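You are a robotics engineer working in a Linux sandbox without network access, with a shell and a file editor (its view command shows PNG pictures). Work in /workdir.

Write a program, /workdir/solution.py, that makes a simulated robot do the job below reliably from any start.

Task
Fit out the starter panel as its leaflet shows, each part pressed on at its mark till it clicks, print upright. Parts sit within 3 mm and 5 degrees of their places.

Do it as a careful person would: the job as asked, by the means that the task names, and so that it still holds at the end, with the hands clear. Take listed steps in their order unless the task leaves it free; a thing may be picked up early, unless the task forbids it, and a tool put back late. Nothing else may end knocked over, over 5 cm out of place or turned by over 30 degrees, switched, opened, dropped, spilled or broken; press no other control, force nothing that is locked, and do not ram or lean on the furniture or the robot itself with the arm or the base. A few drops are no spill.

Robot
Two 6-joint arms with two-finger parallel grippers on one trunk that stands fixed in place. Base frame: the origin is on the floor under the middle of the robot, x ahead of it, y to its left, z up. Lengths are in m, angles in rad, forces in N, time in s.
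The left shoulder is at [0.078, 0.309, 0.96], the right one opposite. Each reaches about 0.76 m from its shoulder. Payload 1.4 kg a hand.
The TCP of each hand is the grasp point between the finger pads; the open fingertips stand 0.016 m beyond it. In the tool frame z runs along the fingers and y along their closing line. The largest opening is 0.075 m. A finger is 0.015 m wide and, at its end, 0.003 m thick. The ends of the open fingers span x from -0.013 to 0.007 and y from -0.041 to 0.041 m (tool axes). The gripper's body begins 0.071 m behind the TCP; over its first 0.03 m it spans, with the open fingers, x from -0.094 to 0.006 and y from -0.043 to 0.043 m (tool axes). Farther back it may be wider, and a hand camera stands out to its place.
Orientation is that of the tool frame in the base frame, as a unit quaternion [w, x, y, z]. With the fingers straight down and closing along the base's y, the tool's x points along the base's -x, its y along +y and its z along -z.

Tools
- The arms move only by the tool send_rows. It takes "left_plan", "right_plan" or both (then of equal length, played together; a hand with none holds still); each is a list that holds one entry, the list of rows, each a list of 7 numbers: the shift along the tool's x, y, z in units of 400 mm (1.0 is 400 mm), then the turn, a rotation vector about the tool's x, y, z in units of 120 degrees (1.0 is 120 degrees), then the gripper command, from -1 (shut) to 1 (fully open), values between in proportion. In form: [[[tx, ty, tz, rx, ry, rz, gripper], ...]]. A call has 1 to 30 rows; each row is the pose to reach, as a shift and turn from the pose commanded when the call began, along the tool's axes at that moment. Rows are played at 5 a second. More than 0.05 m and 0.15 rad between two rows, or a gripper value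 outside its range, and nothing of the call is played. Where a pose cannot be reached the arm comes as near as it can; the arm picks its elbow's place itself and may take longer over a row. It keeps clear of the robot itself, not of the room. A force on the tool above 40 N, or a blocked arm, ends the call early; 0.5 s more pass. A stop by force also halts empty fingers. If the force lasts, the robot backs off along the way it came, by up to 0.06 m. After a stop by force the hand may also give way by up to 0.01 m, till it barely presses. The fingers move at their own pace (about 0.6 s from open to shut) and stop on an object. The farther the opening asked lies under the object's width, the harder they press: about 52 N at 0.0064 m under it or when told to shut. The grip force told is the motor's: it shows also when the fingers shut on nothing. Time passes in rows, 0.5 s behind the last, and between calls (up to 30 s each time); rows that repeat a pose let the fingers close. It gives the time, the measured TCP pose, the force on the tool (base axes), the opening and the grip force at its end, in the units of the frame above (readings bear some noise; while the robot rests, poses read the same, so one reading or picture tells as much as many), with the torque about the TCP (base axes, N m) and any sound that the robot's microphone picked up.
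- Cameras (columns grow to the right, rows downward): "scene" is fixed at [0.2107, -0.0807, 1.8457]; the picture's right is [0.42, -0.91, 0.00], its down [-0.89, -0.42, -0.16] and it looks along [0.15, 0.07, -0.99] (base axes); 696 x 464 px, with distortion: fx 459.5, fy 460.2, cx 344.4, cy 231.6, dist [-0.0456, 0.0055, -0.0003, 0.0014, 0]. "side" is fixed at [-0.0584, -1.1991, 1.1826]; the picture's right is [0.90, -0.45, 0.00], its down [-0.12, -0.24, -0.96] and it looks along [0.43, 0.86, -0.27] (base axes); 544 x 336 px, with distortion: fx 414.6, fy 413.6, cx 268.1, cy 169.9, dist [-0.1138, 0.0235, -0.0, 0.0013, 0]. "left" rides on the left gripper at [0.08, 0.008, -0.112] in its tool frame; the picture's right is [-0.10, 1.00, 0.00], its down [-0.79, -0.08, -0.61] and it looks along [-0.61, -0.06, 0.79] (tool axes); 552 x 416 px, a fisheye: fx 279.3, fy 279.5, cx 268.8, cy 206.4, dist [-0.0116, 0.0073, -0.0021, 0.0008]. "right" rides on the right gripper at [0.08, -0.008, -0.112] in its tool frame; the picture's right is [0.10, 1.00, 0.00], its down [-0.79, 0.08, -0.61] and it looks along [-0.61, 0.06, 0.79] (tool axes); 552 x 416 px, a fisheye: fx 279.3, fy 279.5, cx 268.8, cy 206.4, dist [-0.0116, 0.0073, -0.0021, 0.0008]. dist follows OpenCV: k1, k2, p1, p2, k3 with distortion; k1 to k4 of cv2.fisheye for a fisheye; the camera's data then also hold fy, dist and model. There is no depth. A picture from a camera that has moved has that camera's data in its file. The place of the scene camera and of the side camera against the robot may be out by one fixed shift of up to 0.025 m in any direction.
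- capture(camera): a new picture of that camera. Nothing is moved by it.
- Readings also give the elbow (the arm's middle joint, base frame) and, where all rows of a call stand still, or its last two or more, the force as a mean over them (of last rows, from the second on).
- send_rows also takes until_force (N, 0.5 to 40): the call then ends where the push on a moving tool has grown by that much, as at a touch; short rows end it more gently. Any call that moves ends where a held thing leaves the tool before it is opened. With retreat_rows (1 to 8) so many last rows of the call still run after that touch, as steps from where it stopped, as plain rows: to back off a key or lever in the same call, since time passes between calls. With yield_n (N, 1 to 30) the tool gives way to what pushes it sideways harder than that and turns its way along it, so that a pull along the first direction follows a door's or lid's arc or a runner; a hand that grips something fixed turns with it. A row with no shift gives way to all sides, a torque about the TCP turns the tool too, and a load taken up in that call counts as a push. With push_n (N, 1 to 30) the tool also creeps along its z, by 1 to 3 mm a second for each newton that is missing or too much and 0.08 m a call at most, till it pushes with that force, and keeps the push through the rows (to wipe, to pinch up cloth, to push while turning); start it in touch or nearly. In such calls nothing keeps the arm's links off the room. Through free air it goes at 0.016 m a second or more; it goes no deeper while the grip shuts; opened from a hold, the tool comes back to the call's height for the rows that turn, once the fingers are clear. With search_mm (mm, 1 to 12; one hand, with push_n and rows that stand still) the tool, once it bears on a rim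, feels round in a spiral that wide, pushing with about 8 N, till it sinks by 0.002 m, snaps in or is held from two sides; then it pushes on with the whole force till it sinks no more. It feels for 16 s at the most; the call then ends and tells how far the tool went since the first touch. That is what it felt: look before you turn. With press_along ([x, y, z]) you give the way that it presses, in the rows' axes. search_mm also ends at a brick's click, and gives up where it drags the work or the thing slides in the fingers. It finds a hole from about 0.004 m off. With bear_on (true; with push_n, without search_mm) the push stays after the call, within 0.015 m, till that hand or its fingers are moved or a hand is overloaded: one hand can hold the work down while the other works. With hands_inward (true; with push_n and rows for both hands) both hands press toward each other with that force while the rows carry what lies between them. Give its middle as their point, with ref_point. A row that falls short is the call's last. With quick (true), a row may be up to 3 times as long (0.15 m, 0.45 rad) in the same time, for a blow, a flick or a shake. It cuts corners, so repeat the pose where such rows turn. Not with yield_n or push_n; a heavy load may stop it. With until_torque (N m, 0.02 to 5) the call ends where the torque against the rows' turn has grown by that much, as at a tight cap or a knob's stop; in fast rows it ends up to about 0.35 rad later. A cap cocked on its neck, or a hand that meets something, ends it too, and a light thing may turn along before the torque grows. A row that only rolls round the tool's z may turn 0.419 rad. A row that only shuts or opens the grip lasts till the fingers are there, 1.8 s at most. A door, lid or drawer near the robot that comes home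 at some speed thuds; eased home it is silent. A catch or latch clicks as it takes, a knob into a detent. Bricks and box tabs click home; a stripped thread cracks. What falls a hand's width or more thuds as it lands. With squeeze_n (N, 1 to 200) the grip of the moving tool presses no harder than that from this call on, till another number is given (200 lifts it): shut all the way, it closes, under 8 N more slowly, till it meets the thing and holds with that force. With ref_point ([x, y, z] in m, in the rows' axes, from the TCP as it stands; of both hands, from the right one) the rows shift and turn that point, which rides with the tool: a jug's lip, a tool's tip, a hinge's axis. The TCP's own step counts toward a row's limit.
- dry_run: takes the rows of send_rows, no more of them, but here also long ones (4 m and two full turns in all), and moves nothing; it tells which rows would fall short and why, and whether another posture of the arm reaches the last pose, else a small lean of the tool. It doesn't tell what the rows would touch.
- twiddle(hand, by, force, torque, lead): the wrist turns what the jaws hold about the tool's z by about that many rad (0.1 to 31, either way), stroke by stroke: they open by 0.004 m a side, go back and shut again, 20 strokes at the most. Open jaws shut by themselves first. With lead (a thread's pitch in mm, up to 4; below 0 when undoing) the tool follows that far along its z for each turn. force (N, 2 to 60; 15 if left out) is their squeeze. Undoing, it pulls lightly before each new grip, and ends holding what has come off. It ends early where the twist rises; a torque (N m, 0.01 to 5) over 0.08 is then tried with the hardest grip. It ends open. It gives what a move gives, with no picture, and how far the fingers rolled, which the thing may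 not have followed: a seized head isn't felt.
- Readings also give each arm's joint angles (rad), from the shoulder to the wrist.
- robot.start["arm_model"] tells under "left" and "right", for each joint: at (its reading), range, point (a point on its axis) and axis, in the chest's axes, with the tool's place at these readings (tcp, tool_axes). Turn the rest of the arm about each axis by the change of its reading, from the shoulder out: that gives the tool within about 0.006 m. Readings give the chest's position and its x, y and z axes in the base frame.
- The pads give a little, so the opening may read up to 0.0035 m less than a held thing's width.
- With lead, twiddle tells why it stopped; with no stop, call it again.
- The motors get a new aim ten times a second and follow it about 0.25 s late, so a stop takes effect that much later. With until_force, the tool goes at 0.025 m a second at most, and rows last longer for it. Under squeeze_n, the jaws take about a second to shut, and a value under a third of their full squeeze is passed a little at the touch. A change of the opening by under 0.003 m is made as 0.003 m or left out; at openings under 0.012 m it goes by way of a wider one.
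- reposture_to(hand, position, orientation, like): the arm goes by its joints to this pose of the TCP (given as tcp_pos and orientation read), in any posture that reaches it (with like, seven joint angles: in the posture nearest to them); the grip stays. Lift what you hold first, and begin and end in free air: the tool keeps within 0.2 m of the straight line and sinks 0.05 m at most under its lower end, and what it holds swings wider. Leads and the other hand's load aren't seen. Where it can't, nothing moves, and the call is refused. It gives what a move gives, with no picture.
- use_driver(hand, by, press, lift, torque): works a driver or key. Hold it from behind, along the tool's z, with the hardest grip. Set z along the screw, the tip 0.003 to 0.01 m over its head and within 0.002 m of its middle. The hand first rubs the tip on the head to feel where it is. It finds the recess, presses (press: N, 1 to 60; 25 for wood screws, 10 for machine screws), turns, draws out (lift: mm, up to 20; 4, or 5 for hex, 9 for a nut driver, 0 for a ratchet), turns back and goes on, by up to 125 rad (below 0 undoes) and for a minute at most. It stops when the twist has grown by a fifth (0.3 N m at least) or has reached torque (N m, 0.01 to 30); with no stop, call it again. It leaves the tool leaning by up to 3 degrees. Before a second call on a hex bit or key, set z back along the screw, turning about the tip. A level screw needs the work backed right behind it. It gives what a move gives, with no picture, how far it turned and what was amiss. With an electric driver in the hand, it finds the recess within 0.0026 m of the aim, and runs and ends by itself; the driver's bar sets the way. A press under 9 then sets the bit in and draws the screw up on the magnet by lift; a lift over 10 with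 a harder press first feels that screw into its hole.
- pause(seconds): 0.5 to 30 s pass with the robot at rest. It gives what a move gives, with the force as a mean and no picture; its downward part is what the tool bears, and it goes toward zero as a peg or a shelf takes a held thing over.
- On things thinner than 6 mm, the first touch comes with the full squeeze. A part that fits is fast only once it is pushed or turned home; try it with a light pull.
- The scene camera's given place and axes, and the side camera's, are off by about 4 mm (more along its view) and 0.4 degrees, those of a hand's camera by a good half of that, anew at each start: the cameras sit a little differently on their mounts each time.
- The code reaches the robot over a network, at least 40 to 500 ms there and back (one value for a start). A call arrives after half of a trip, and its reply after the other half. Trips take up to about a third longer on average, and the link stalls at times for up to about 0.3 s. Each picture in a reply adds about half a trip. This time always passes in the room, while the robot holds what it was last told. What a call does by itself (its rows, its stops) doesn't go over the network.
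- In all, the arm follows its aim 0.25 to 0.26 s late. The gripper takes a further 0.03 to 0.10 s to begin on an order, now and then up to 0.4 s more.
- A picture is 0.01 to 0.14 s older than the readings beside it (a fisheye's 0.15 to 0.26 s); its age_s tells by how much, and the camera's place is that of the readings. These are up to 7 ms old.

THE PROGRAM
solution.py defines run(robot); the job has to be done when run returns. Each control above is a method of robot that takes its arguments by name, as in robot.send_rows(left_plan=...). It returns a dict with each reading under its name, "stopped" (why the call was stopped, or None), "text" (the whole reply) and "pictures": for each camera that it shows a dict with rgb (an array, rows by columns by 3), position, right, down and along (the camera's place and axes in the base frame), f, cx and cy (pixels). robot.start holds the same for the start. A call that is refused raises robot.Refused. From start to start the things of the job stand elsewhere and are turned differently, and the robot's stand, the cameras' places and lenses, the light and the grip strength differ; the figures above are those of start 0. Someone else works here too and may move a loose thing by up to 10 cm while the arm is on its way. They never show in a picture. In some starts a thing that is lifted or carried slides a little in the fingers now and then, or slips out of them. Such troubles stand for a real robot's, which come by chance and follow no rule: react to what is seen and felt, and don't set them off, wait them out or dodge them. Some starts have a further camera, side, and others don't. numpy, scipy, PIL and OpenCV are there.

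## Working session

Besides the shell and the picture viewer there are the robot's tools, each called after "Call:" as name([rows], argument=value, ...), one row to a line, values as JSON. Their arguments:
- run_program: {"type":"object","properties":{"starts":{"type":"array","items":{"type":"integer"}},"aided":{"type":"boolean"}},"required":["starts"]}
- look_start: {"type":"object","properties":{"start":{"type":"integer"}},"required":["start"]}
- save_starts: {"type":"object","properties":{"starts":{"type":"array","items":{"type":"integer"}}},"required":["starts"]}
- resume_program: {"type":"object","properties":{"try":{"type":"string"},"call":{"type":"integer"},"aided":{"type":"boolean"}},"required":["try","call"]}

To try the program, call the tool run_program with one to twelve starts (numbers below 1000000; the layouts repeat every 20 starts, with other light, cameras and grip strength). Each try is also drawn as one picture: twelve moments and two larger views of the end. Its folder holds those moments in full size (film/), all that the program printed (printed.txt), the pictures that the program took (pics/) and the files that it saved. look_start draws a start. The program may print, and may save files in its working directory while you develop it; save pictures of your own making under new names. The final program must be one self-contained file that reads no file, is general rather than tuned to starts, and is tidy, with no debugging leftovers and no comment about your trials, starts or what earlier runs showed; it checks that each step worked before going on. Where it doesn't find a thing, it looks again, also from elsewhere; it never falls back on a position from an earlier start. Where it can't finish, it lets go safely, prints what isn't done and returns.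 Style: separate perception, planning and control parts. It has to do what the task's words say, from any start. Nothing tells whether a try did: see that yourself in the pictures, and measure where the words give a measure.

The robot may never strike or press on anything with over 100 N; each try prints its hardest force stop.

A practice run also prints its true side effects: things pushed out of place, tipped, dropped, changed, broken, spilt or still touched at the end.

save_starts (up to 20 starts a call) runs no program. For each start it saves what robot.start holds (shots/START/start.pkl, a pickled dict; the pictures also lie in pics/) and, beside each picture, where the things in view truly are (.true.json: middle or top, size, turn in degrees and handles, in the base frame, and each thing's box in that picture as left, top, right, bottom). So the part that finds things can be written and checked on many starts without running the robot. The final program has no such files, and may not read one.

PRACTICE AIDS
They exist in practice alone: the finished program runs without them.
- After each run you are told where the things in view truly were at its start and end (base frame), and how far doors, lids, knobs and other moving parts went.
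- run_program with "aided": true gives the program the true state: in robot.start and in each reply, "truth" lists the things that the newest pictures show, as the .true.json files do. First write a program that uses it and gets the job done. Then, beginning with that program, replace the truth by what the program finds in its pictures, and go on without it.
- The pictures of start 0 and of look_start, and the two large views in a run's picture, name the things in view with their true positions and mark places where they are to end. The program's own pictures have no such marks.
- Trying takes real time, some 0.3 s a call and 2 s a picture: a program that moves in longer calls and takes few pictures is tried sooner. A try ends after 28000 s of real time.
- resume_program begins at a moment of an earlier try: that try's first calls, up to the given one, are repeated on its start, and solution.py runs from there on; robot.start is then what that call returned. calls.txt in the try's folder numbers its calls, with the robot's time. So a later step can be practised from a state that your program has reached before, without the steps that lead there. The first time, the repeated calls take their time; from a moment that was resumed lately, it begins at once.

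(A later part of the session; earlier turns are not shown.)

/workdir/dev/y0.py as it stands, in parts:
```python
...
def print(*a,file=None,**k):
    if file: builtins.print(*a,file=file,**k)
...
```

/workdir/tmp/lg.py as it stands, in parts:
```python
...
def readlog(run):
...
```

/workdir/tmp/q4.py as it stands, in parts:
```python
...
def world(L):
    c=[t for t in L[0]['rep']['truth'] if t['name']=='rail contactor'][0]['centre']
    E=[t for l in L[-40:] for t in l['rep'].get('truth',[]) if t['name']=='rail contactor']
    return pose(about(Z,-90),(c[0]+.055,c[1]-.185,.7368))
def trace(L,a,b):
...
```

```bash
cd /workdir/tmp; python - <<'EOF'
from q4 import *
import q4
L=readlog('015_start45'); q4.W=world(L); trace(L,394,408); print(L[399]['rep'].keys())
EOF
sed -n 110,160p ../src/f_calibration.py; cd ../runs; for r in 48 52 53; do echo == $r; grep "STEP\|SETBACK\|SEARCH\|FAILED\|MISSING\|then" 015_start$r/out.txt | sed 's/ cpu.*//; s/  */ /g; s/.*SETBACK/SB/' | grep -B16 -m1 FAILED | cut -c1-160; done
```

```text
394 n read [ -2.2  -0.2   7.5] true [  0.2   1.0   8.4] -90.0 0 ask 0 Fz 1  
395   read [ -0.2  -0.4   6.8] true [  1.2  -0.0   7.4] -90.0 0 ask 0 Fz -1  
396   read [  0.7   0.7   6.8] true [  1.2  -0.0   7.4] -90.0 0 ask 0 Fz -3  
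397 n read [ -2.0   0.3   3.7] true [  0.2  -0.0   3.4] -90.0 0 ask -12 Fz 9  
398 n read [ -4.9   0.4   2.4] true [ -0.8  -0.0   1.4] -90.0 0 ask -18 Fz 16  
399   seen [ -2.3   1.4  10.3] true [ -0.8  -0.0   1.4] -90.0 0 
400 f read [ 23.3 -13.8  11.3] true [ 21.2 -15.0   8.4] -87.0 5 ask 0 Fz -20  
401   seen [ 23.0 -14.2  11.9] true [ 21.2 -15.0   8.4] -87.0 5 
402 f read [ 21.6 -17.5   2.6] true [ 21.2 -16.0   2.4] -87.0 5 ask 0 Fz 5  
403 n read [ 21.8 -16.6   2.1] true [ 21.2 -15.0   2.4] -87.0 5 ask 0 Fz 1  
404 n read [ 21.2 -16.6   2.8] true [ 21.2 -15.0   2.4] -87.0 5 ask 0 Fz -4  
405 n read [ 20.9 -16.7   3.1] true [ 21.2 -15.0   2.4] -87.0 5 ask 0 Fz -4  
406   read [ 22.5 -17.8   2.1] true [ 21.2 -15.0   2.4] -87.0 5 ask 0 Fz -3  
407 f read [ 17.3  -6.5  61.8] true [ 16.2  -7.0  61.4] -86.0 4 ask 0 Fz -2 pop 
408   seen [ 18.0  -6.4  61.7] true [ 15.2  -6.0  63.4] -86.0 3 
dict_keys(['stopped', 'taken', 'truth', 'pictures'])
        to_camera = np.zeros((len(q), 6, 6))
        to_camera[:, :3, :3] = to_camera[:, 3:, 3:] = np.swapaxes(cameras[:, :3, :3], 1, 2)
        by_base = np.tile(np.eye(6), (len(q), 1, 1))
        by_mount = by_base.copy()
        by_base[:, :3, 3:] = np.cross(cameras[:, None, :3, 3], np.eye(3))
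        by_joint = to_camera @ self.jacobian(q, self.mount[:3, 3])
        torques, play = self._loads(q, drift)
        return cameras, np.concatenate(
            [to_camera @ by_base, by_joint, by_mount, by_joint * torques[:, None], by_joint * play[:, None]], 2)

    def doubt(self, q):
        """Covariance of the camera's pose at these readings, as a twist in its own axes."""
        slopes = self._sensitivity(q[None], 0)[1][0]
        return slopes @ self.covariance @ slopes.T + self.NOISE

    def learn(self, q, drift, camera, information):
        """Take in one measured camera pose, with what the picture told about it."""
        self.sightings.append((q, drift, camera, np.linalg.solve(np.eye(6) + information @ self.NOISE, information)))
        self.solve()

    def loosen(self, distance):
        """Allow for the board, which lies loose, having shifted by about that far since the last sighting."""
        leeway = np.r_[distance, distance, 0, 0, 0, 3 * distance, [0.0007] * 6, np.zeros(18)]
        self.values, self.covariance = self.prior = self.values, self.covariance + np.diag(leeway ** 2)
        self.sightings, self.fingertips = [], None

    def solve(self):
        usual, firmness = self.prior[0], np.linalg.inv(self.prior[1])
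        q, drift, seen, weights = (np.array(column) for column in zip(*self.sightings))
        for round_ in range(4):
            cameras, slopes = self._sensitivity(q, drift)
            errors = np.linalg.inv(cameras) @ seen
            errors = np.c_[errors[:, :3, 3], rotvec(errors[:, :3, :3])]
            misfit = np.einsum("ni,nij,nj->n", errors, weights, errors) * (round_ > 0)
            weighted = np.swapaxes(slopes, 1, 2) @ (weights / (1 + misfit / 12)[:, None, None])
            normal = (weighted @ slopes).sum(0) + firmness
            pull = np.einsum("nij,nj->i", weighted, errors) - firmness @ (self.values - usual)
            if self.fingertips is not None:
                for tip, due in zip(self.fingertips, apply(inverse(self.mount), self.FINGERTIPS)):
                    slope = np.c_[np.eye(3), np.cross(tip, np.eye(3))] / (0.5 * MM)
                    normal[12:18, 12:18] += slope.T @ slope
                    pull[12:18] += slope.T @ (due - tip) / (0.5 * MM)
            self.covariance = np.linalg.inv(normal)
            self.values = self.values + self.covariance @ pull
            self.base = from_twist(self.values[:6]) @ self.first_base
            self.mount = self.first_mount @ from_twist(self.values[12:18])
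== 48
STEP 5 end stop right press cost 3.3 at [326.4 -91.7 8.4] up [ 0. -0. 1.] z [-0.5 -0.1 -0.9] pad [ 0. 0. 27.9] y [ 0. -1. 0.] # 371
 then False 5.7 [330. -90. -7.8] z [-0.5 -0.1 -0.9]
STEP 5 end stop right press cost 3.3 at [327.5 -89.2 8.4] up [ 0. -0. 1.] z [-0.5 -0.1 -0.9] pad [ 0. 0. 27.9] y [ 0. -1. 0.] # 389
 then True 2.0 [60.7 72. 0.4] z [-0.5 0. -0.9]
SB the end stop has slid in the fingers
STEP 5 end stop right press cost 3.3 at [325.1 -91. 8.4] up [ 0. -0. 1.] z [-0.5 -0.1 -0.9] pad [ 0. 0. 27.9] y [ 0. -1. 0.] # 411
 then True 2.1 [60.7 72. 0.4] z [-0.5 -0. -0.9]
SB the end stop has slid in the fingers
STEP 5 end stop right press cost 3.3 at [323.2 -91.9 8.4] up [-0. -0. 1.] z [-0.5 -0.1 -0.9] pad [ 0. 0. 27.9] y [ 0. -1. 0.] # 440
 then False 5.7 [330. -90. -7.8] z [-0.5 -0.1 -0.9]
STEP 5 end stop right press cost 3.3 at [326.9 -89.9 8.4] up [-0. -0. 1.] z [-0.5 -0.1 -0.9] pad [ 0. 0. 27.9] y [ 0. -1. 0.] # 457
 then False 5.7 [330. -90. -7.8] z [-0.5 -0.1 -0.9]
STEP 5 end stop right press cost 3.3 at [326.3 -90.8 8.4] up [-0. -0. 1.] z [-0.5 -0.1 -0.9] pad [ 0. 0. 27.9] y [ 0. -1. 0.] # 474
 then False 5.7 [330. -90. -7.8] z [-0.5 -0.1 -0.9]
STEP 5 end stop right press cost 3.3 at [326.3 -91.3 8.4] up [-0. -0. 1.] z [-0.5 -0.1 -0.9] pad [ 0. 0. 27.9] y [ 0. -1. 0.] # 491
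 then False 5.7 [330. -90. -7.8] z [-0.5 -0.1 -0.9]
FAILED 5
== 52
STEP 7 overload relay right down cost 9.5 at [168.5 -93.9 14.3] up [ 1. 0. -0.] z [ 0. 0. -1.] pad [ 0. 0. 58.9] y [ 0. -1. -0.] # 287
 then False 8.7 [201.4 -90. 14.6] z [ 0. -0. -1.]
STEP 7 overload relay right down cost 9.5 at [167.3 -93.5 14.3] up [ 1. -0. -0.] z [ 0. -0. -1.] pad [ 0. 0. 58.9] y [ 0. -1. -0.] # 310
 then False 8.7 [201.4 -90. 14.6] z [-0. -0. -1.]
STEP 7 overload relay right down cost 9.5 at [168.4 -94.1 14.3] up [ 1. 0. -0.] z [ 0. 0. -1.] pad [ 0. 0. 58.9] y [ 0. -1. -0.] # 330
 then False 8.7 [201.4 -90. 14.6] z [ 0. 0. -1.]
STEP 7 overload relay right down cost 9.5 at [167.9 -94.2 14.2] up [ 1. 0. -0.] z [ 0. 0. -1.] pad [ 0. 0. 58.9] y [ 0. -1. -0.] # 347
 then False 8.7 [201.4 -90. 14.6] z [-0. 0. -1.]
STEP 7 overload relay right down cost 9.5 at [168.5 -92.9 14.3] up [ 1. 0. -0.] z [ 0. 0. -1.] pad [ 0. 0. 58.9] y [ 0. -1. -0.] # 366
 then False 8.7 [201.4 -90. 14.6] z [-0. 0. -1.]
STEP 7 overload relay right down cost 9.5 at [166.1 -93.9 14.2] up [ 1. 0. -0.] z [ 0. 0. -1.] pad [ 0. 0. 58.9] y [ 0. -1. -0.] # 388
 then False 8.7 [201.4 -90. 14.6] z [-0. -0. -1.]
STEP 7 overload relay right down cost 9.5 at [166.7 -94.2 14.3] up [ 1. 0. -0.] z [ 0. 0. -1.] pad [ 0. 0. 58.9] y [ 0. -1. -0.] # 407
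 then False 8.7 [201.4 -90. 14.6] z [-0. -0. -1.]
STEP 7 overload relay right down cost 9.5 at [167.8 -92.8 14.2] up [ 1. -0. 0.] z [-0. -0. -1.] pad [ 0. 0. 58.9] y [ 0. -1. -0.] # 427
 then False 8.7 [201.4 -90. 14.6] z [-0. -0. -1.]
FAILED 7
== 53
f3.8 f2.6 f6.4 f0.9 f3.3 f3.2 f2.7 f0.5 f5.3 f2.1 f1.6 f2.7 f0.8 f1.9 f0.6 f2.6 f2.1 f4.2 f3.2 f1.7 f3.3 f1.4 f1.5 f1.8 f3.2 f1.5 f1.7 f4.3 f4.5 f1.9 f4.3 MISSI
STEP 3 timer left down cost 10.6 at [-402.7 66.3 -5.7] up [1. 0. 0.] z [ 0. 0. -1.] pad [ 0. -30.5 22.9] y [ 0. 0. -1.] # 73
 then False 8.6 [-177. 12. 3.1] z [-0. 0. -1.]
STEP 3 timer left down cost 14.3 at [-165.6 44.6 3. ] up [1. 0. 0.] z [-0.2 0.1 -1. ] pad [ 6.4 -35.5 22.9] y [-0. 0. -1.] # 92
 then False 11.9 [-198. 57. 3.1] z [ 0.1 0.2 -1. ]
STEP 3 timer right down cost 8.7 at [-167.5 43. 3.3] up [1. 0. 0.] z [-0.5 0.2 -0.9] pad [ 6.4 0. 62.4] y [0. 1. 0.] # 112
 then False 5.0 [300. 15. -7.8] z [-0.8 0.3 -0.5]
STEP 3 timer right press cost 2.0 at [297.6 11.1 27.3] up [-0. -0. 1.] z [-0.6 0.2 -0.8] pad [ 0. 0. 62.4] y [0. 1. 0.] # 134
 then True 0.6 [16.7 72. 0.4] z [-0.6 0. -0.8]
 SEARCH [0. 0. 0.] ['relay socket', 'green terminal']
FAILED 4
```

```bash
cd /workdir/runs; f(){ grep "STEP\|SETBACK\|SEARCH\|FAILED\|then" $1/out.txt | sed 's/ cpu.*//; s/  */ /g; s/.*SETBACK/SB/; s/\[ /[/g; s/\. / /g; s/ y \[.*\] #/ #/' | sed -n "$2" | cut -c1-150; }; f 015_start51 '1,/FAILED 3/p' | head -24; echo; f 015_start51 '/STEP 10/,/FAILED 10/p'; echo; f 015_start48 '/FAILED 5/,/FAILED 7/p' | head -12; grep -o "MISSING.*" 015*/out.txt 014*/out.txt | grep -v "\[\]"
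```

```text
STEP 3 timer left down cost 20.7 at [-381.3 67.2 1.2] up [1 -0 0.2] z [0.1 0 -1 ] pad [6.4 0 62.4] # 76
 then False 15.3 [-288 57 3.1] z [-0.1 0.1 -1 ]
STEP 3 timer right down cost 14.0 at [-256.4 39.9 3 ] up [1 -0 -0.] z [-0.6 0.2 -0.8] pad [6.4 0 62.4] # 97
SB the timer can't be taken that way after all
 SEARCH [-260 40.3 3.3] []
STEP 3 timer right down cost 16.7 at [-256.7 39.4 3.3] up [1 -0 -0.] z [-0.6 0.2 -0.8] pad [6.4 0 62.4] # 119
SB the timer can't be taken that way after all
 SEARCH [-260.8 39.4 3.6] []
STEP 3 timer left down cost 17.9 at [-256.7 39.4 3.3] up [1 -0 -0.] z [-0.1 0 -1 ] pad [6.4 0 62.4] # 145
 then False 15.3 [-288 57 3.1] z [-0.1 0.1 -1 ]
STEP 3 timer left down cost 17.9 at [-254 38.5 2.9] up [1 -0 -0.] z [-0.1 0 -1 ] pad [6.4 0 62.4] # 167
 then False 15.3 [-288 57 3.1] z [-0.1 0.1 -1 ]
STEP 3 timer left down cost 17.9 at [-257.2 39.6 3 ] up [1 -0 -0.] z [-0.1 0 -1 ] pad [6.4 0 62.4] # 188
 then False 15.3 [-288 57 3.1] z [-0.1 0.1 -1 ]
STEP 3 timer left down cost 17.9 at [-256 40.3 3 ] up [1 -0 -0.] z [-0.1 0 -1 ] pad [6.4 0 62.4] # 205
 then False 15.3 [-288 57 3.1] z [-0.1 0.1 -1 ]
STEP 3 timer left down cost 17.9 at [-256.5 39.6 3 ] up [1 -0 -0.] z [-0.1 0 -1 ] pad [6.4 0 62.4] # 222
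 then False 15.3 [-288 57 3.1] z [-0.1 0.1 -1 ]
STEP 3 timer left down cost 17.9 at [-252.4 39.5 3.1] up [1 0 -0.] z [-0.1 0 -1 ] pad [6.4 0 62.4] # 245
 then False 15.3 [-288 57 3.1] z [-0.1 0 -1 ]
STEP 3 timer left down cost 17.9 at [-253.9 38.6 3 ] up [1 -0 -0.] z [-0.1 0 -1 ] pad [6.4 0 62.4] # 264
 then False 15.3 [-288 57 3.1] z [-0.1 0 -1 ]
STEP 3 timer left down cost 17.9 at [-256.1 39.8 3 ] up [1 -0 -0.] z [-0.1 0 -1 ] pad [6.4 0 62.4] # 282
 then False 15.3 [-288 57 3.1] z [-0.1 0.1 -1 ]

STEP 10 grey terminal right down cost 22.2 at [-155.4 -144.9 -2.1] up [-1 -0 0.] z [-0.3 -0 -1 ] pad [-5.9 0 24.3] # 851
SB the grey terminal isn't where it was
 SEARCH [-155.4 -144.9 -2.1] []
STEP 10 grey terminal right down cost 14.6 at [-18 -115.1 13.2] up [0 0 1.] z [0 -0.1 -1 ] pad [0 0 26.3] # 870
SB the fingers didn't shut on the grey terminal as they should
 SEARCH [-18 -115.1 13.2] []
STEP 10 grey terminal left press cost 9.3 at [30.8 23.3 13.2] up [-0 -0 1.] z [0 0.1 -1 ] pad [5.9 0 26.3] # 892
SB the fingers didn't shut on the grey terminal as they should
 SEARCH [33.6 18.3 13.3] []
STEP 10 grey terminal left down cost 19.5 at [-102.6 89.4 25.1] up [-0.1 -1 -0 ] z [-0.1 -0 -1 ] pad [0 -20.4 17.9] # 916
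SB the grey terminal isn't where it was
FAILED 10

FAILED 5
STEP 7 end stop left down cost 11.9 at [-15.1 -157.2 -2.9] up [-1 -0 -0.] z [0 -0 -1.] pad [-4.7 0 19.4] # 508
 then False 8.3 [-271 -47.8 -3 ] z [0 0 -1.]
STEP 7 overload relay right down cost 8.9 at [422.7 76.4 5.6] up [1 -0 -0.] z [-0 0 -1.] pad [0 0 58.9] # 527
 then False 8.0 [211.5 -86.8 14.6] z [0 0 -1.]
STEP 7 overload relay right down cost 9.0 at [184.5 -107.7 14.5] up [1 0 -0.] z [0 0 -1.] pad [0 0 58.9] # 548
 then False 8.1 [211.5 -86.8 14.6] z [-0 0 -1.]
STEP 7 overload relay right down cost 9.2 at [184.1 -109.4 14.6] up [1 -0 -0.] z [0 0 -1.] pad [0 0 58.9] # 565
 then False 8.1 [211.5 -86.8 14.6] z [0 0 -1.]
STEP 7 overload relay right down cost 9.2 at [182 -109.5 14.4] up [1 0 -0.] z [0 0 -1.] pad [0 0 58.9] # 582
 then False 8.0 [211.5 -86.8 14.6] z [-0 -0 -1.]
STEP 7 overload relay right down cost 9.1 at [182.8 -109.2 14.6] up [1 -0 -0.] z [0 0 -1.] pad [0 0 58.9] # 599
015_start45/out.txt:MISSING ['wide breaker']
015_start50/out.txt:MISSING ['wide breaker']
015_start53/out.txt:MISSING ['relay socket', 'green terminal']
014_start40/out.txt:MISSING ['wide breaker']
014_start41/out.txt:MISSING ['timer']
014_start42/out.txt:MISSING ['wide breaker']
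014_start43/out.txt:MISSING ['wide breaker', 'contact block']
014_start47/out.txt:MISSING ['blue terminal']
014_start48/out.txt:MISSING ['orange relay']
```

```bash
cd /workdir; wc -l src/*; cat src/l_*
```

```text
    66 src/a_geometry.py
   132 src/b_shapes.py
   140 src/c_kit.py
   139 src/d_robot.py
   221 src/e_vision.py
   155 src/f_calibration.py
   269 src/g_finding.py
   102 src/g_scene.py
   208 src/h_planning.py
   261 src/i_regrasp.py
   201 src/k_arm.py
   380 src/l_skills.py
  2274 total


# =============================================================================
# Control: looking, picking, setting down and pressing on
# =============================================================================

EMPTY_GAP = 3 * MM
DITHERS = np.array([(0, 0, 0), (-1, 0.4, 0), (1, -0.4, 0), (-0.5, -0.7, 0), (0.5, 0.7, 0)]) * MM


class Workcell:
    """Both arms and the scene.  One arm works at a time, while the other is parked."""

    def __init__(self, robot):
        self.robot, self.scene = robot, Scene()
        self.arms = {hand: Arm(robot, hand) for hand in HANDS}
        self.arm = self.arms["left"]
        self.load = self.hold = None
        self.suspects = []

    @property
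    def foot(self):
        """The held part's origin in the tool frame."""
        return inverse(self.hold.grasp)[:3, 3]

    @property
    def calibrations(self):
        return {hand: arm.calibration for hand, arm in self.arms.items()}

    def planner(self):
        """A planner for the part in the hand."""
        return Planner(self.calibrations, self.scene.obstacles(self.load), self.load, self.hold)

    # ---- getting about

    def space(self, arm, wary=False):
        """What an arm has to keep clear of; `wary` adds all places where an unseen part may be."""
        return Space(arm.calibration, self.scene.obstacles(self.load) + [UNSURVEYED] * wary)

    def use(self, hand):
        if self.arm is not self.arms[hand]:
            self.park()
            self.arm = self.arms[hand]
            self.arm.aim = None
        return self.arm

    def park(self):
        if np.abs(self.arm.q - PARKED).max() > 0.1:
            self.travel(PARKED)

    def travel(self, q, wary=False):
        arm = self.arm
        load = Body(self.load.shape, inverse(self.hold.grasp)) if self.load else None
        way = self.space(arm, wary).route(arm.q, q, max(arm.gap, arm.opening), load)
        if way is None:
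            raise Setback(f"the {arm.hand} arm has no free way")
        arm.correction = pose()
        arm.follow(way, 0.7 if load else 1.0)

    def back_off(self):
        """Raise the hand a little, as far as the arm's reach and the robot's own body let it."""
        arm = self.arm
        q = np.array([arm.joints(shift(share * HOVER * way_out(arm.tool)) @ arm.tool) for share in (1, 0.7, 0.4)])
        free = (joint_slack(q) > 0) & (self.space(arm).spheres(q, arm.gap)[2] > -5 * MM)
        if free.any():
            arm.follow([q[free.argmax()]], 0.35)

    # ---- looking

    def look(self):
        """A picture from the working hand, placed in the world."""
        arm, calibration = self.arm, self.arm.calibration
        arm.correction = pose()
        view = View(self.robot.capture(camera=arm.hand)["pictures"][arm.hand], arm.tool @ calibration.mount)
        view.block_hand(arm.tool, arm.gap)
        self.place_load()
        note(before=view.T)
        fit = self.scene.register(view, 2 * calibration.doubt(arm.q))
        if fit and not arm.torques.any():
            calibration.learn(arm.q, arm.drift, view.T, fit.information)
        arm.correction = view.T @ inverse(calibration.mount) @ inverse(arm.tool)
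        self.place_load()
        note(look=(self, view))
        return view

    def place_load(self):
        if self.load:
            self.load.T = self.arm.tool @ inverse(self.hold.grasp)

    def allow_shift(self, distance):
        for calibration in self.calibrations.values():
            calibration.loosen(distance)

    def look_at(self, point, distance, merit):
        """Look at a point from the viewpoint that a function of the readings and lines of sight rates best."""
        for extra in (0, 0.04, 0.08):
            q, sights = self.space(self.arm, True).viewpoints(np.array(point), distance + extra)
            if len(q):
                self.arm.opening = FULL_GAP
                self.travel(q[merit(q, sights).argmax()], True)
                return [self.look()]
        return []

    def find_panel(self):
        """Park both arms and place the panel roughly, by the fixed camera."""
        mounts = {hand: inverse(arm.told) @ camera_pose(self.robot.start["pictures"][hand]) for hand, arm in self.arms.items()}
        for hand in HANDS:
            self.use(hand).follow([PARKED])
        picture = self.robot.capture(camera="scene")["pictures"]["scene"]
        base = inverse(pose(about(Z, -90), (0.45, 0, 0.74)))
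        for search in ((0.25, np.arange(-0.1, 0.11, 0.05), range(-30, 31, 5), 12 * MM),
                       (0.03, np.arange(-0.04, 0.041, 0.01), range(-3, 4))):
            base = inverse(search_panel(View(picture, base @ camera_pose(picture)), *search)[1]) @ base
        for hand, arm in self.arms.items():
            arm.calibration = Calibration(arm.kinematics, base, mounts[hand])

    def calibrate(self, hand):
        """Look at the panel in postures as unlike each other as may be."""
        arm, postures, views = self.use(hand), [], []

        def merit(q, sights):
            novelty = [np.linalg.norm((q - other) * (1, 1, 1, 1, 1, 0.6), axis=1) for other in postures]
            return -4 * sights[:, 2] + (np.min(novelty, 0) if postures else -0.3 * np.abs(q[:, 5]))

        for x, y, distance in ((0, 0, 0.36), (0.03, 0, 0.33)) + ((0.05, -0.03, 0.3),) * 3 + ((0.1, 0, 0.3),):
            views += self.look_at((arm.kinematics.sign * x, y, 0), distance, merit)
            postures.append(arm.q)
        return views

    def scan(self, hand, spots, distance=0.29):
        """Look down on each of these spots."""
        arm = self.use(hand)

        def merit(q, sights):
            return -6 * sights[:, 2] - 0.3 * np.abs(q - arm.q).max(1) - 0.5 * np.abs(arm.calibration.tool(q)[:, 0, 0])

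        return [view for x, y in spots for view in self.look_at((x, y, 0), distance, merit)]

    def scan_side(self, hand):
        spots = [(0.18, 0.16), (0.19, 0.02), (0.19, -0.13), (0.29, -0.07), (0.29, 0.08), (0.38, 0.14), (0.39, 0), (0.38, -0.14)]
        return self.scan(hand, np.array(spots) * (self.arms[hand].kinematics.sign, 1))

    def start_up(self):
        """Find the panel, learn the arms' errors, and find the parts and the leaflet."""
        self.find_panel()
        views = []
        for hand, calibration in self.calibrations.items():
            own = self.calibrate(hand) + self.scan_side(hand)
            calibration.fingertips = find_fingertips(own, calibration.mount)
            calibration.solve()
            views += own
        self.scene.revise(views, WHOLE_TABLE)
        self.scene.leaflet = find_leaflet(views)

    def search(self, point):
        """Look anew at the surroundings of a point, and at the whole table if a part stays missing."""
        note("  SEARCH", point * 1000, [k.name for k in self.scene.missing])
        ring = np.array([(0, 0), (0.06, 0.06), (0.06, -0.06), (-0.06, -0.06), (-0.06, 0.06)])
        hand = self.arm.hand if abs(point[0]) < 0.08 else HANDS[int(point[0] > 0)]
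        views = self.scan(hand, point[:2] + ring, 0.27)
        self.scene.revise(views, point[:2] + np.outer(SIDES, (0.18, 0.18)), True)
        if self.scene.missing:
            views += self.scan(hand, 1.3 * ring + (0, -0.03)) + self.scan_side(hand) + self.scan_side(HANDS[hand == HANDS[0]])
            self.scene.revise(views, WHOLE_TABLE, True)

    def watch_load(self):
        """Look how the part lies in the hand, and where that is."""
        view = self.look()
        if self.arm.gap < EMPTY_GAP or not self.scene.track_load(view, self.arm.tool, self.load):
            raise Setback(f"the {self.load.kind.name} doesn't show in the hand as it was taken")
        self.hold = self.hold._replace(grasp=inverse(self.load.T) @ self.arm.tool)
        note(held_T=self.load.T)
        return view

    def miss(self, T):
        """By what twist, about its own origin and in the world's axes, the held part misses a pose."""
        self.place_load()
        return to_twist(shift(-T[:3, 3]) @ self.load.T @ pose(T[:3, :3].T))

    # ---- handling

    def check_pick(self, part, hold):
        """Look whether a part, and those round it, are still where a hold can take it."""
        view, scene = self.look(), self.scene
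        if not scene.confirm([view], part) and scene.shown(view, part) > 0.3:
            raise Setback(f"the {part.kind.name} isn't where it was")
        if not Planner(self.calibrations, scene.obstacles(part), part).allows(hold):
            raise Setback(f"the {part.kind.name} can't be taken that way after all")
        strays = [other for other in scene.strays(view, part.middle) if other not in self.suspects]
        if strays:
            self.suspects += strays
            raise Setback(f"the {strays[0].kind.name} near the {part.kind.name} isn't where it was")

    def grasp(self, part, hold):
        """From above, bring the fingers round a part, clear of its shoulders till the last, and shut them."""
        arm = self.arm
        arm.steer(approach(part, hold, 14 * MM, SHOULDER_ROOM), 3 * MM)
        self.check_pick(part, hold)
        arm.steer(part.T @ hold.reach, 1.8 * MM)
        slide = to_twist(inverse(part.T @ hold.reach @ shift(PAD)) @ arm.tool @ shift(PAD)) * (1, 0, 1, 0, 1, 0)
        arm.grip(0)
        note("   gap %.1f of %.1f" % (arm.gap * 1000, hold.width * 1000))
        if abs(arm.gap - hold.width) > 4 * MM:
            raise Setback(f"the fingers didn't shut on the {part.kind.name} as they should")
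        self.load, self.hold = part, hold._replace(grasp=hold.grasp @ shift(PAD) @ from_twist(slide) @ shift(-PAD))
        arm.burden, arm.clicked = part.kind.weight, False

    def pick(self, part, hold):
        arm = self.use(hold.hand)
        arm.opening = hold.opening
        self.travel(arm.calibration.joints(approach(part, hold, HOVER, SHOULDER_ROOM)))
        self.check_pick(part, hold)
        try:
            self.grasp(part, hold)
        except Setback:
            part.fumbled.append(hold.reach)
            arm.grip(hold.opening)
            raise
        finally:
            self.back_off()
        self.watch_load()

    def bring(self, T, tolerance, weights=PLAIN_WEIGHTS, rounds=1):
        """Steer the held part to a nearby pose, and look whether it is there."""
        for _ in range(rounds):
            self.arm.steer(T @ self.hold.grasp, 0.8 * tolerance, self.foot, weights)
            self.look()
            note("   at", self.miss(T) * 1000, "%.1f" % (np.linalg.norm(weights @ self.miss(T)) * 1000), held_T=self.load.T)
            if np.linalg.norm(weights @ self.miss(T)) < tolerance:
                break

    def let_go(self):
        self.arm.burden = 0.0
        self.arm.grip(self.arm.gap + JAW_ROOM)
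        self.load.seated, self.load, self.hold = self.arm.clicked, None, None
        self.back_off()

    def set_down(self, T):
        arm, part = self.arm, self.load
        self.travel(arm.calibration.joints(shift(HOVER * Z) @ T @ self.hold.grasp))
        with contextlib.suppress(Setback):
            self.bring(shift(7 * MM * Z) @ T, 3 * MM, rounds=2)
        arm.lower(self.foot, part.corners[:, 2].min() - BOARD_Z)
        arm.press(self.foot, -3 * Z, straight=False)
        self.place_load()
        self.let_go()
        if not self.scene.confirm([self.look()], part):
            raise Setback(f"the {part.kind.name} didn't stay as it was set down")

    def enter(self, goal, rim, leeway):
        """Line the held part up just over the rim of its seat, lower it, and feel for the place where it catches."""
        jacobian, size = self.arm.jacobian(self.foot), self.load.shape.size
        slant = 2.5 * MM * jacobian[:3, 1] / jacobian[2, 1]
        slant[0] = max(slant[0], 0.2 * MM - leeway)
        weights = sliding_weights(jacobian, 0.25, (0.02, 0.04, np.clip(2.2 * size[0], 0.025, 0.1)))
        self.bring(shift(rim * Z + slant) @ goal, 0.75 * MM, weights, rounds=3)
        self.arm.lower(self.foot, self.miss(goal)[2] - rim + 3.5 * MM)
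        note("   low", self.miss(goal) * 1000)
        self.arm.stir(self.foot, -self.miss(goal)[:2])

    def press_home(self, seat, bias):
        """Press harder and harder, leaning a little towards the middle of the seat, till the part clicks or strays."""
        lean = np.clip(-1500 * self.miss(seat)[:2], -2, 2) + (bias, 0)
        straight = variant()
        for force in np.linspace(12, HARDEST_PRESS, 4):
            miss = self.miss(seat)
            note("   F%.0f" % force, miss * 1000)
            if self.arm.clicked or np.abs(miss[:2]).max() > 4.5 * MM:
                break
            self.arm.press(self.foot, np.r_[lean, -force], np.clip(miss[2], 0.7 * MM, 4.5 * MM), straight)

    def press_on(self, step, seat):
        arm, part = self.arm, self.load
        over, bias = shift(10 * MM * X + HOVER * Z) @ seat, 0.0
        self.travel(arm.calibration.joints(over @ self.hold.grasp))
        for dither in DITHERS:
            view = self.watch_load()
            if not self.planner().can_press(seat):
                raise Setback(f"the {part.kind.name} has slid in the fingers")
            for base in self.scene.fitted:
                if step.base and base.kind is step.base.kind:
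                    self.scene.confirm([view], base, 0.3)
            goal, leeway = plan_seat(self.scene, step, seat)
            note("   goal", to_twist(inverse(seat) @ goal) * 1000, "leeway %.1f" % (leeway * 1000), goal=(goal, step.rim))
            self.bring(shift(4 * MM * X + (step.rim + 8 * MM) * Z) @ goal, 3 * MM)
            self.enter(shift(dither) @ goal, step.rim, leeway)
            self.press_home(goal if step.base else seat, bias)
            if arm.clicked:
                break
            self.look()
            note("   stuck", self.miss(goal) * 1000, "bias %.1f" % bias)
            if self.miss(goal)[2] < step.rim - 2.5 * MM:
                bias = np.clip(bias - 1500 * self.miss(goal)[0], -5, 2)
            arm.follow([arm.joints(over @ self.hold.grasp)], 0.35)
            if arm.clicked:
                break
        else:
            raise Setback(f"the {part.kind.name} didn't click")
        note("   click at", arm.torques @ np.linalg.pinv(arm.jacobian(self.foot)[:3]))
        part.T = goal
        self.let_go()
        if not part.seated:
            raise Setback(f"the {part.kind.name} came off again")
        self.scene.confirm([self.look()], part)
        note("   SEATED", part.kind.name, to_twist(shift(-seat[:3, 3]) @ part.T @ pose(seat[:3, :3].T)) * 1000)

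    def carry_out(self, move, step):
        """Pick a part up and take it where it goes best as it really lies in the hand."""
        self.allow_shift(0.7 * MM)
        self.pick(move.part, move.hold)
        due = move.part.kind is step.kind and move.part.print_known
        move = self.planner().towards(step.seat) if due else self.planner().aside(step.seat)
        note("   then", move.pressing, "%.1f" % move.cost, move.destination[:3, 3] * 1000, "z", (move.destination @ self.hold.grasp)[:3, 2])
        if np.isinf(move.cost):
            raise Setback(f"the {move.part.kind.name} lies badly in the hand")
        if move.pressing:
            self.press_on(step, move.destination)
        else:
            self.set_down(move.destination)

    def free_hand(self, step):
        """Let go of a part that has clicked, set any other down, or look for it if the hand has lost it."""
        if not self.load:
            return
        self.arm.grip(0)
        if self.arm.clicked:
            self.let_go()
        elif self.arm.gap < EMPTY_GAP:
            self.scene.parts.remove(self.load)
            self.load, self.hold, self.arm.burden = None, None, 0.0
            self.back_off()
            self.search(self.arm.tool[:3, 3])
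        else:
            self.back_off()
            with contextlib.suppress(Setback):
                self.watch_load()
            self.set_down(self.planner().aside(step.seat).destination)


# =============================================================================
# The job
# =============================================================================

def do_step(cell, step, attempts=12):
    """Fit one part of the leaflet; tells whether it is on."""
    scene, before = cell.scene, len(cell.scene.fitted)
    spared, doubtful = [], None
    for _ in range(attempts):
        move = None
        try:
            cell.free_hand(step)
            if len(scene.fitted) > before:
                break
            if doubtful is not None or not any(part.kind is step.kind for part in scene.loose):
                cell.search(np.zeros(3) if doubtful is None else doubtful)
                doubtful = None
            if not any(part.kind is step.kind for part in scene.loose):
                break
            move = plan_step(cell.calibrations, scene, step, spared)
            if move is None:
                break
            note(move=(step, move))
            spared.append(move.part)
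            cell.carry_out(move, step)
        except Setback as setback:
            print(f"Fitting the {step.kind.name}: {setback}.")
            note("  SETBACK", setback, setback=1)
            cell.allow_shift(3 * MM)
            if move and not cell.load:
                doubtful = move.part.middle
    return len(scene.fitted) > before


def run(robot):
    cell = Workcell(robot)
    cell.start_up()
    for step in STEPS:
        if not do_step(cell, step):
            break
    cell.park()
```

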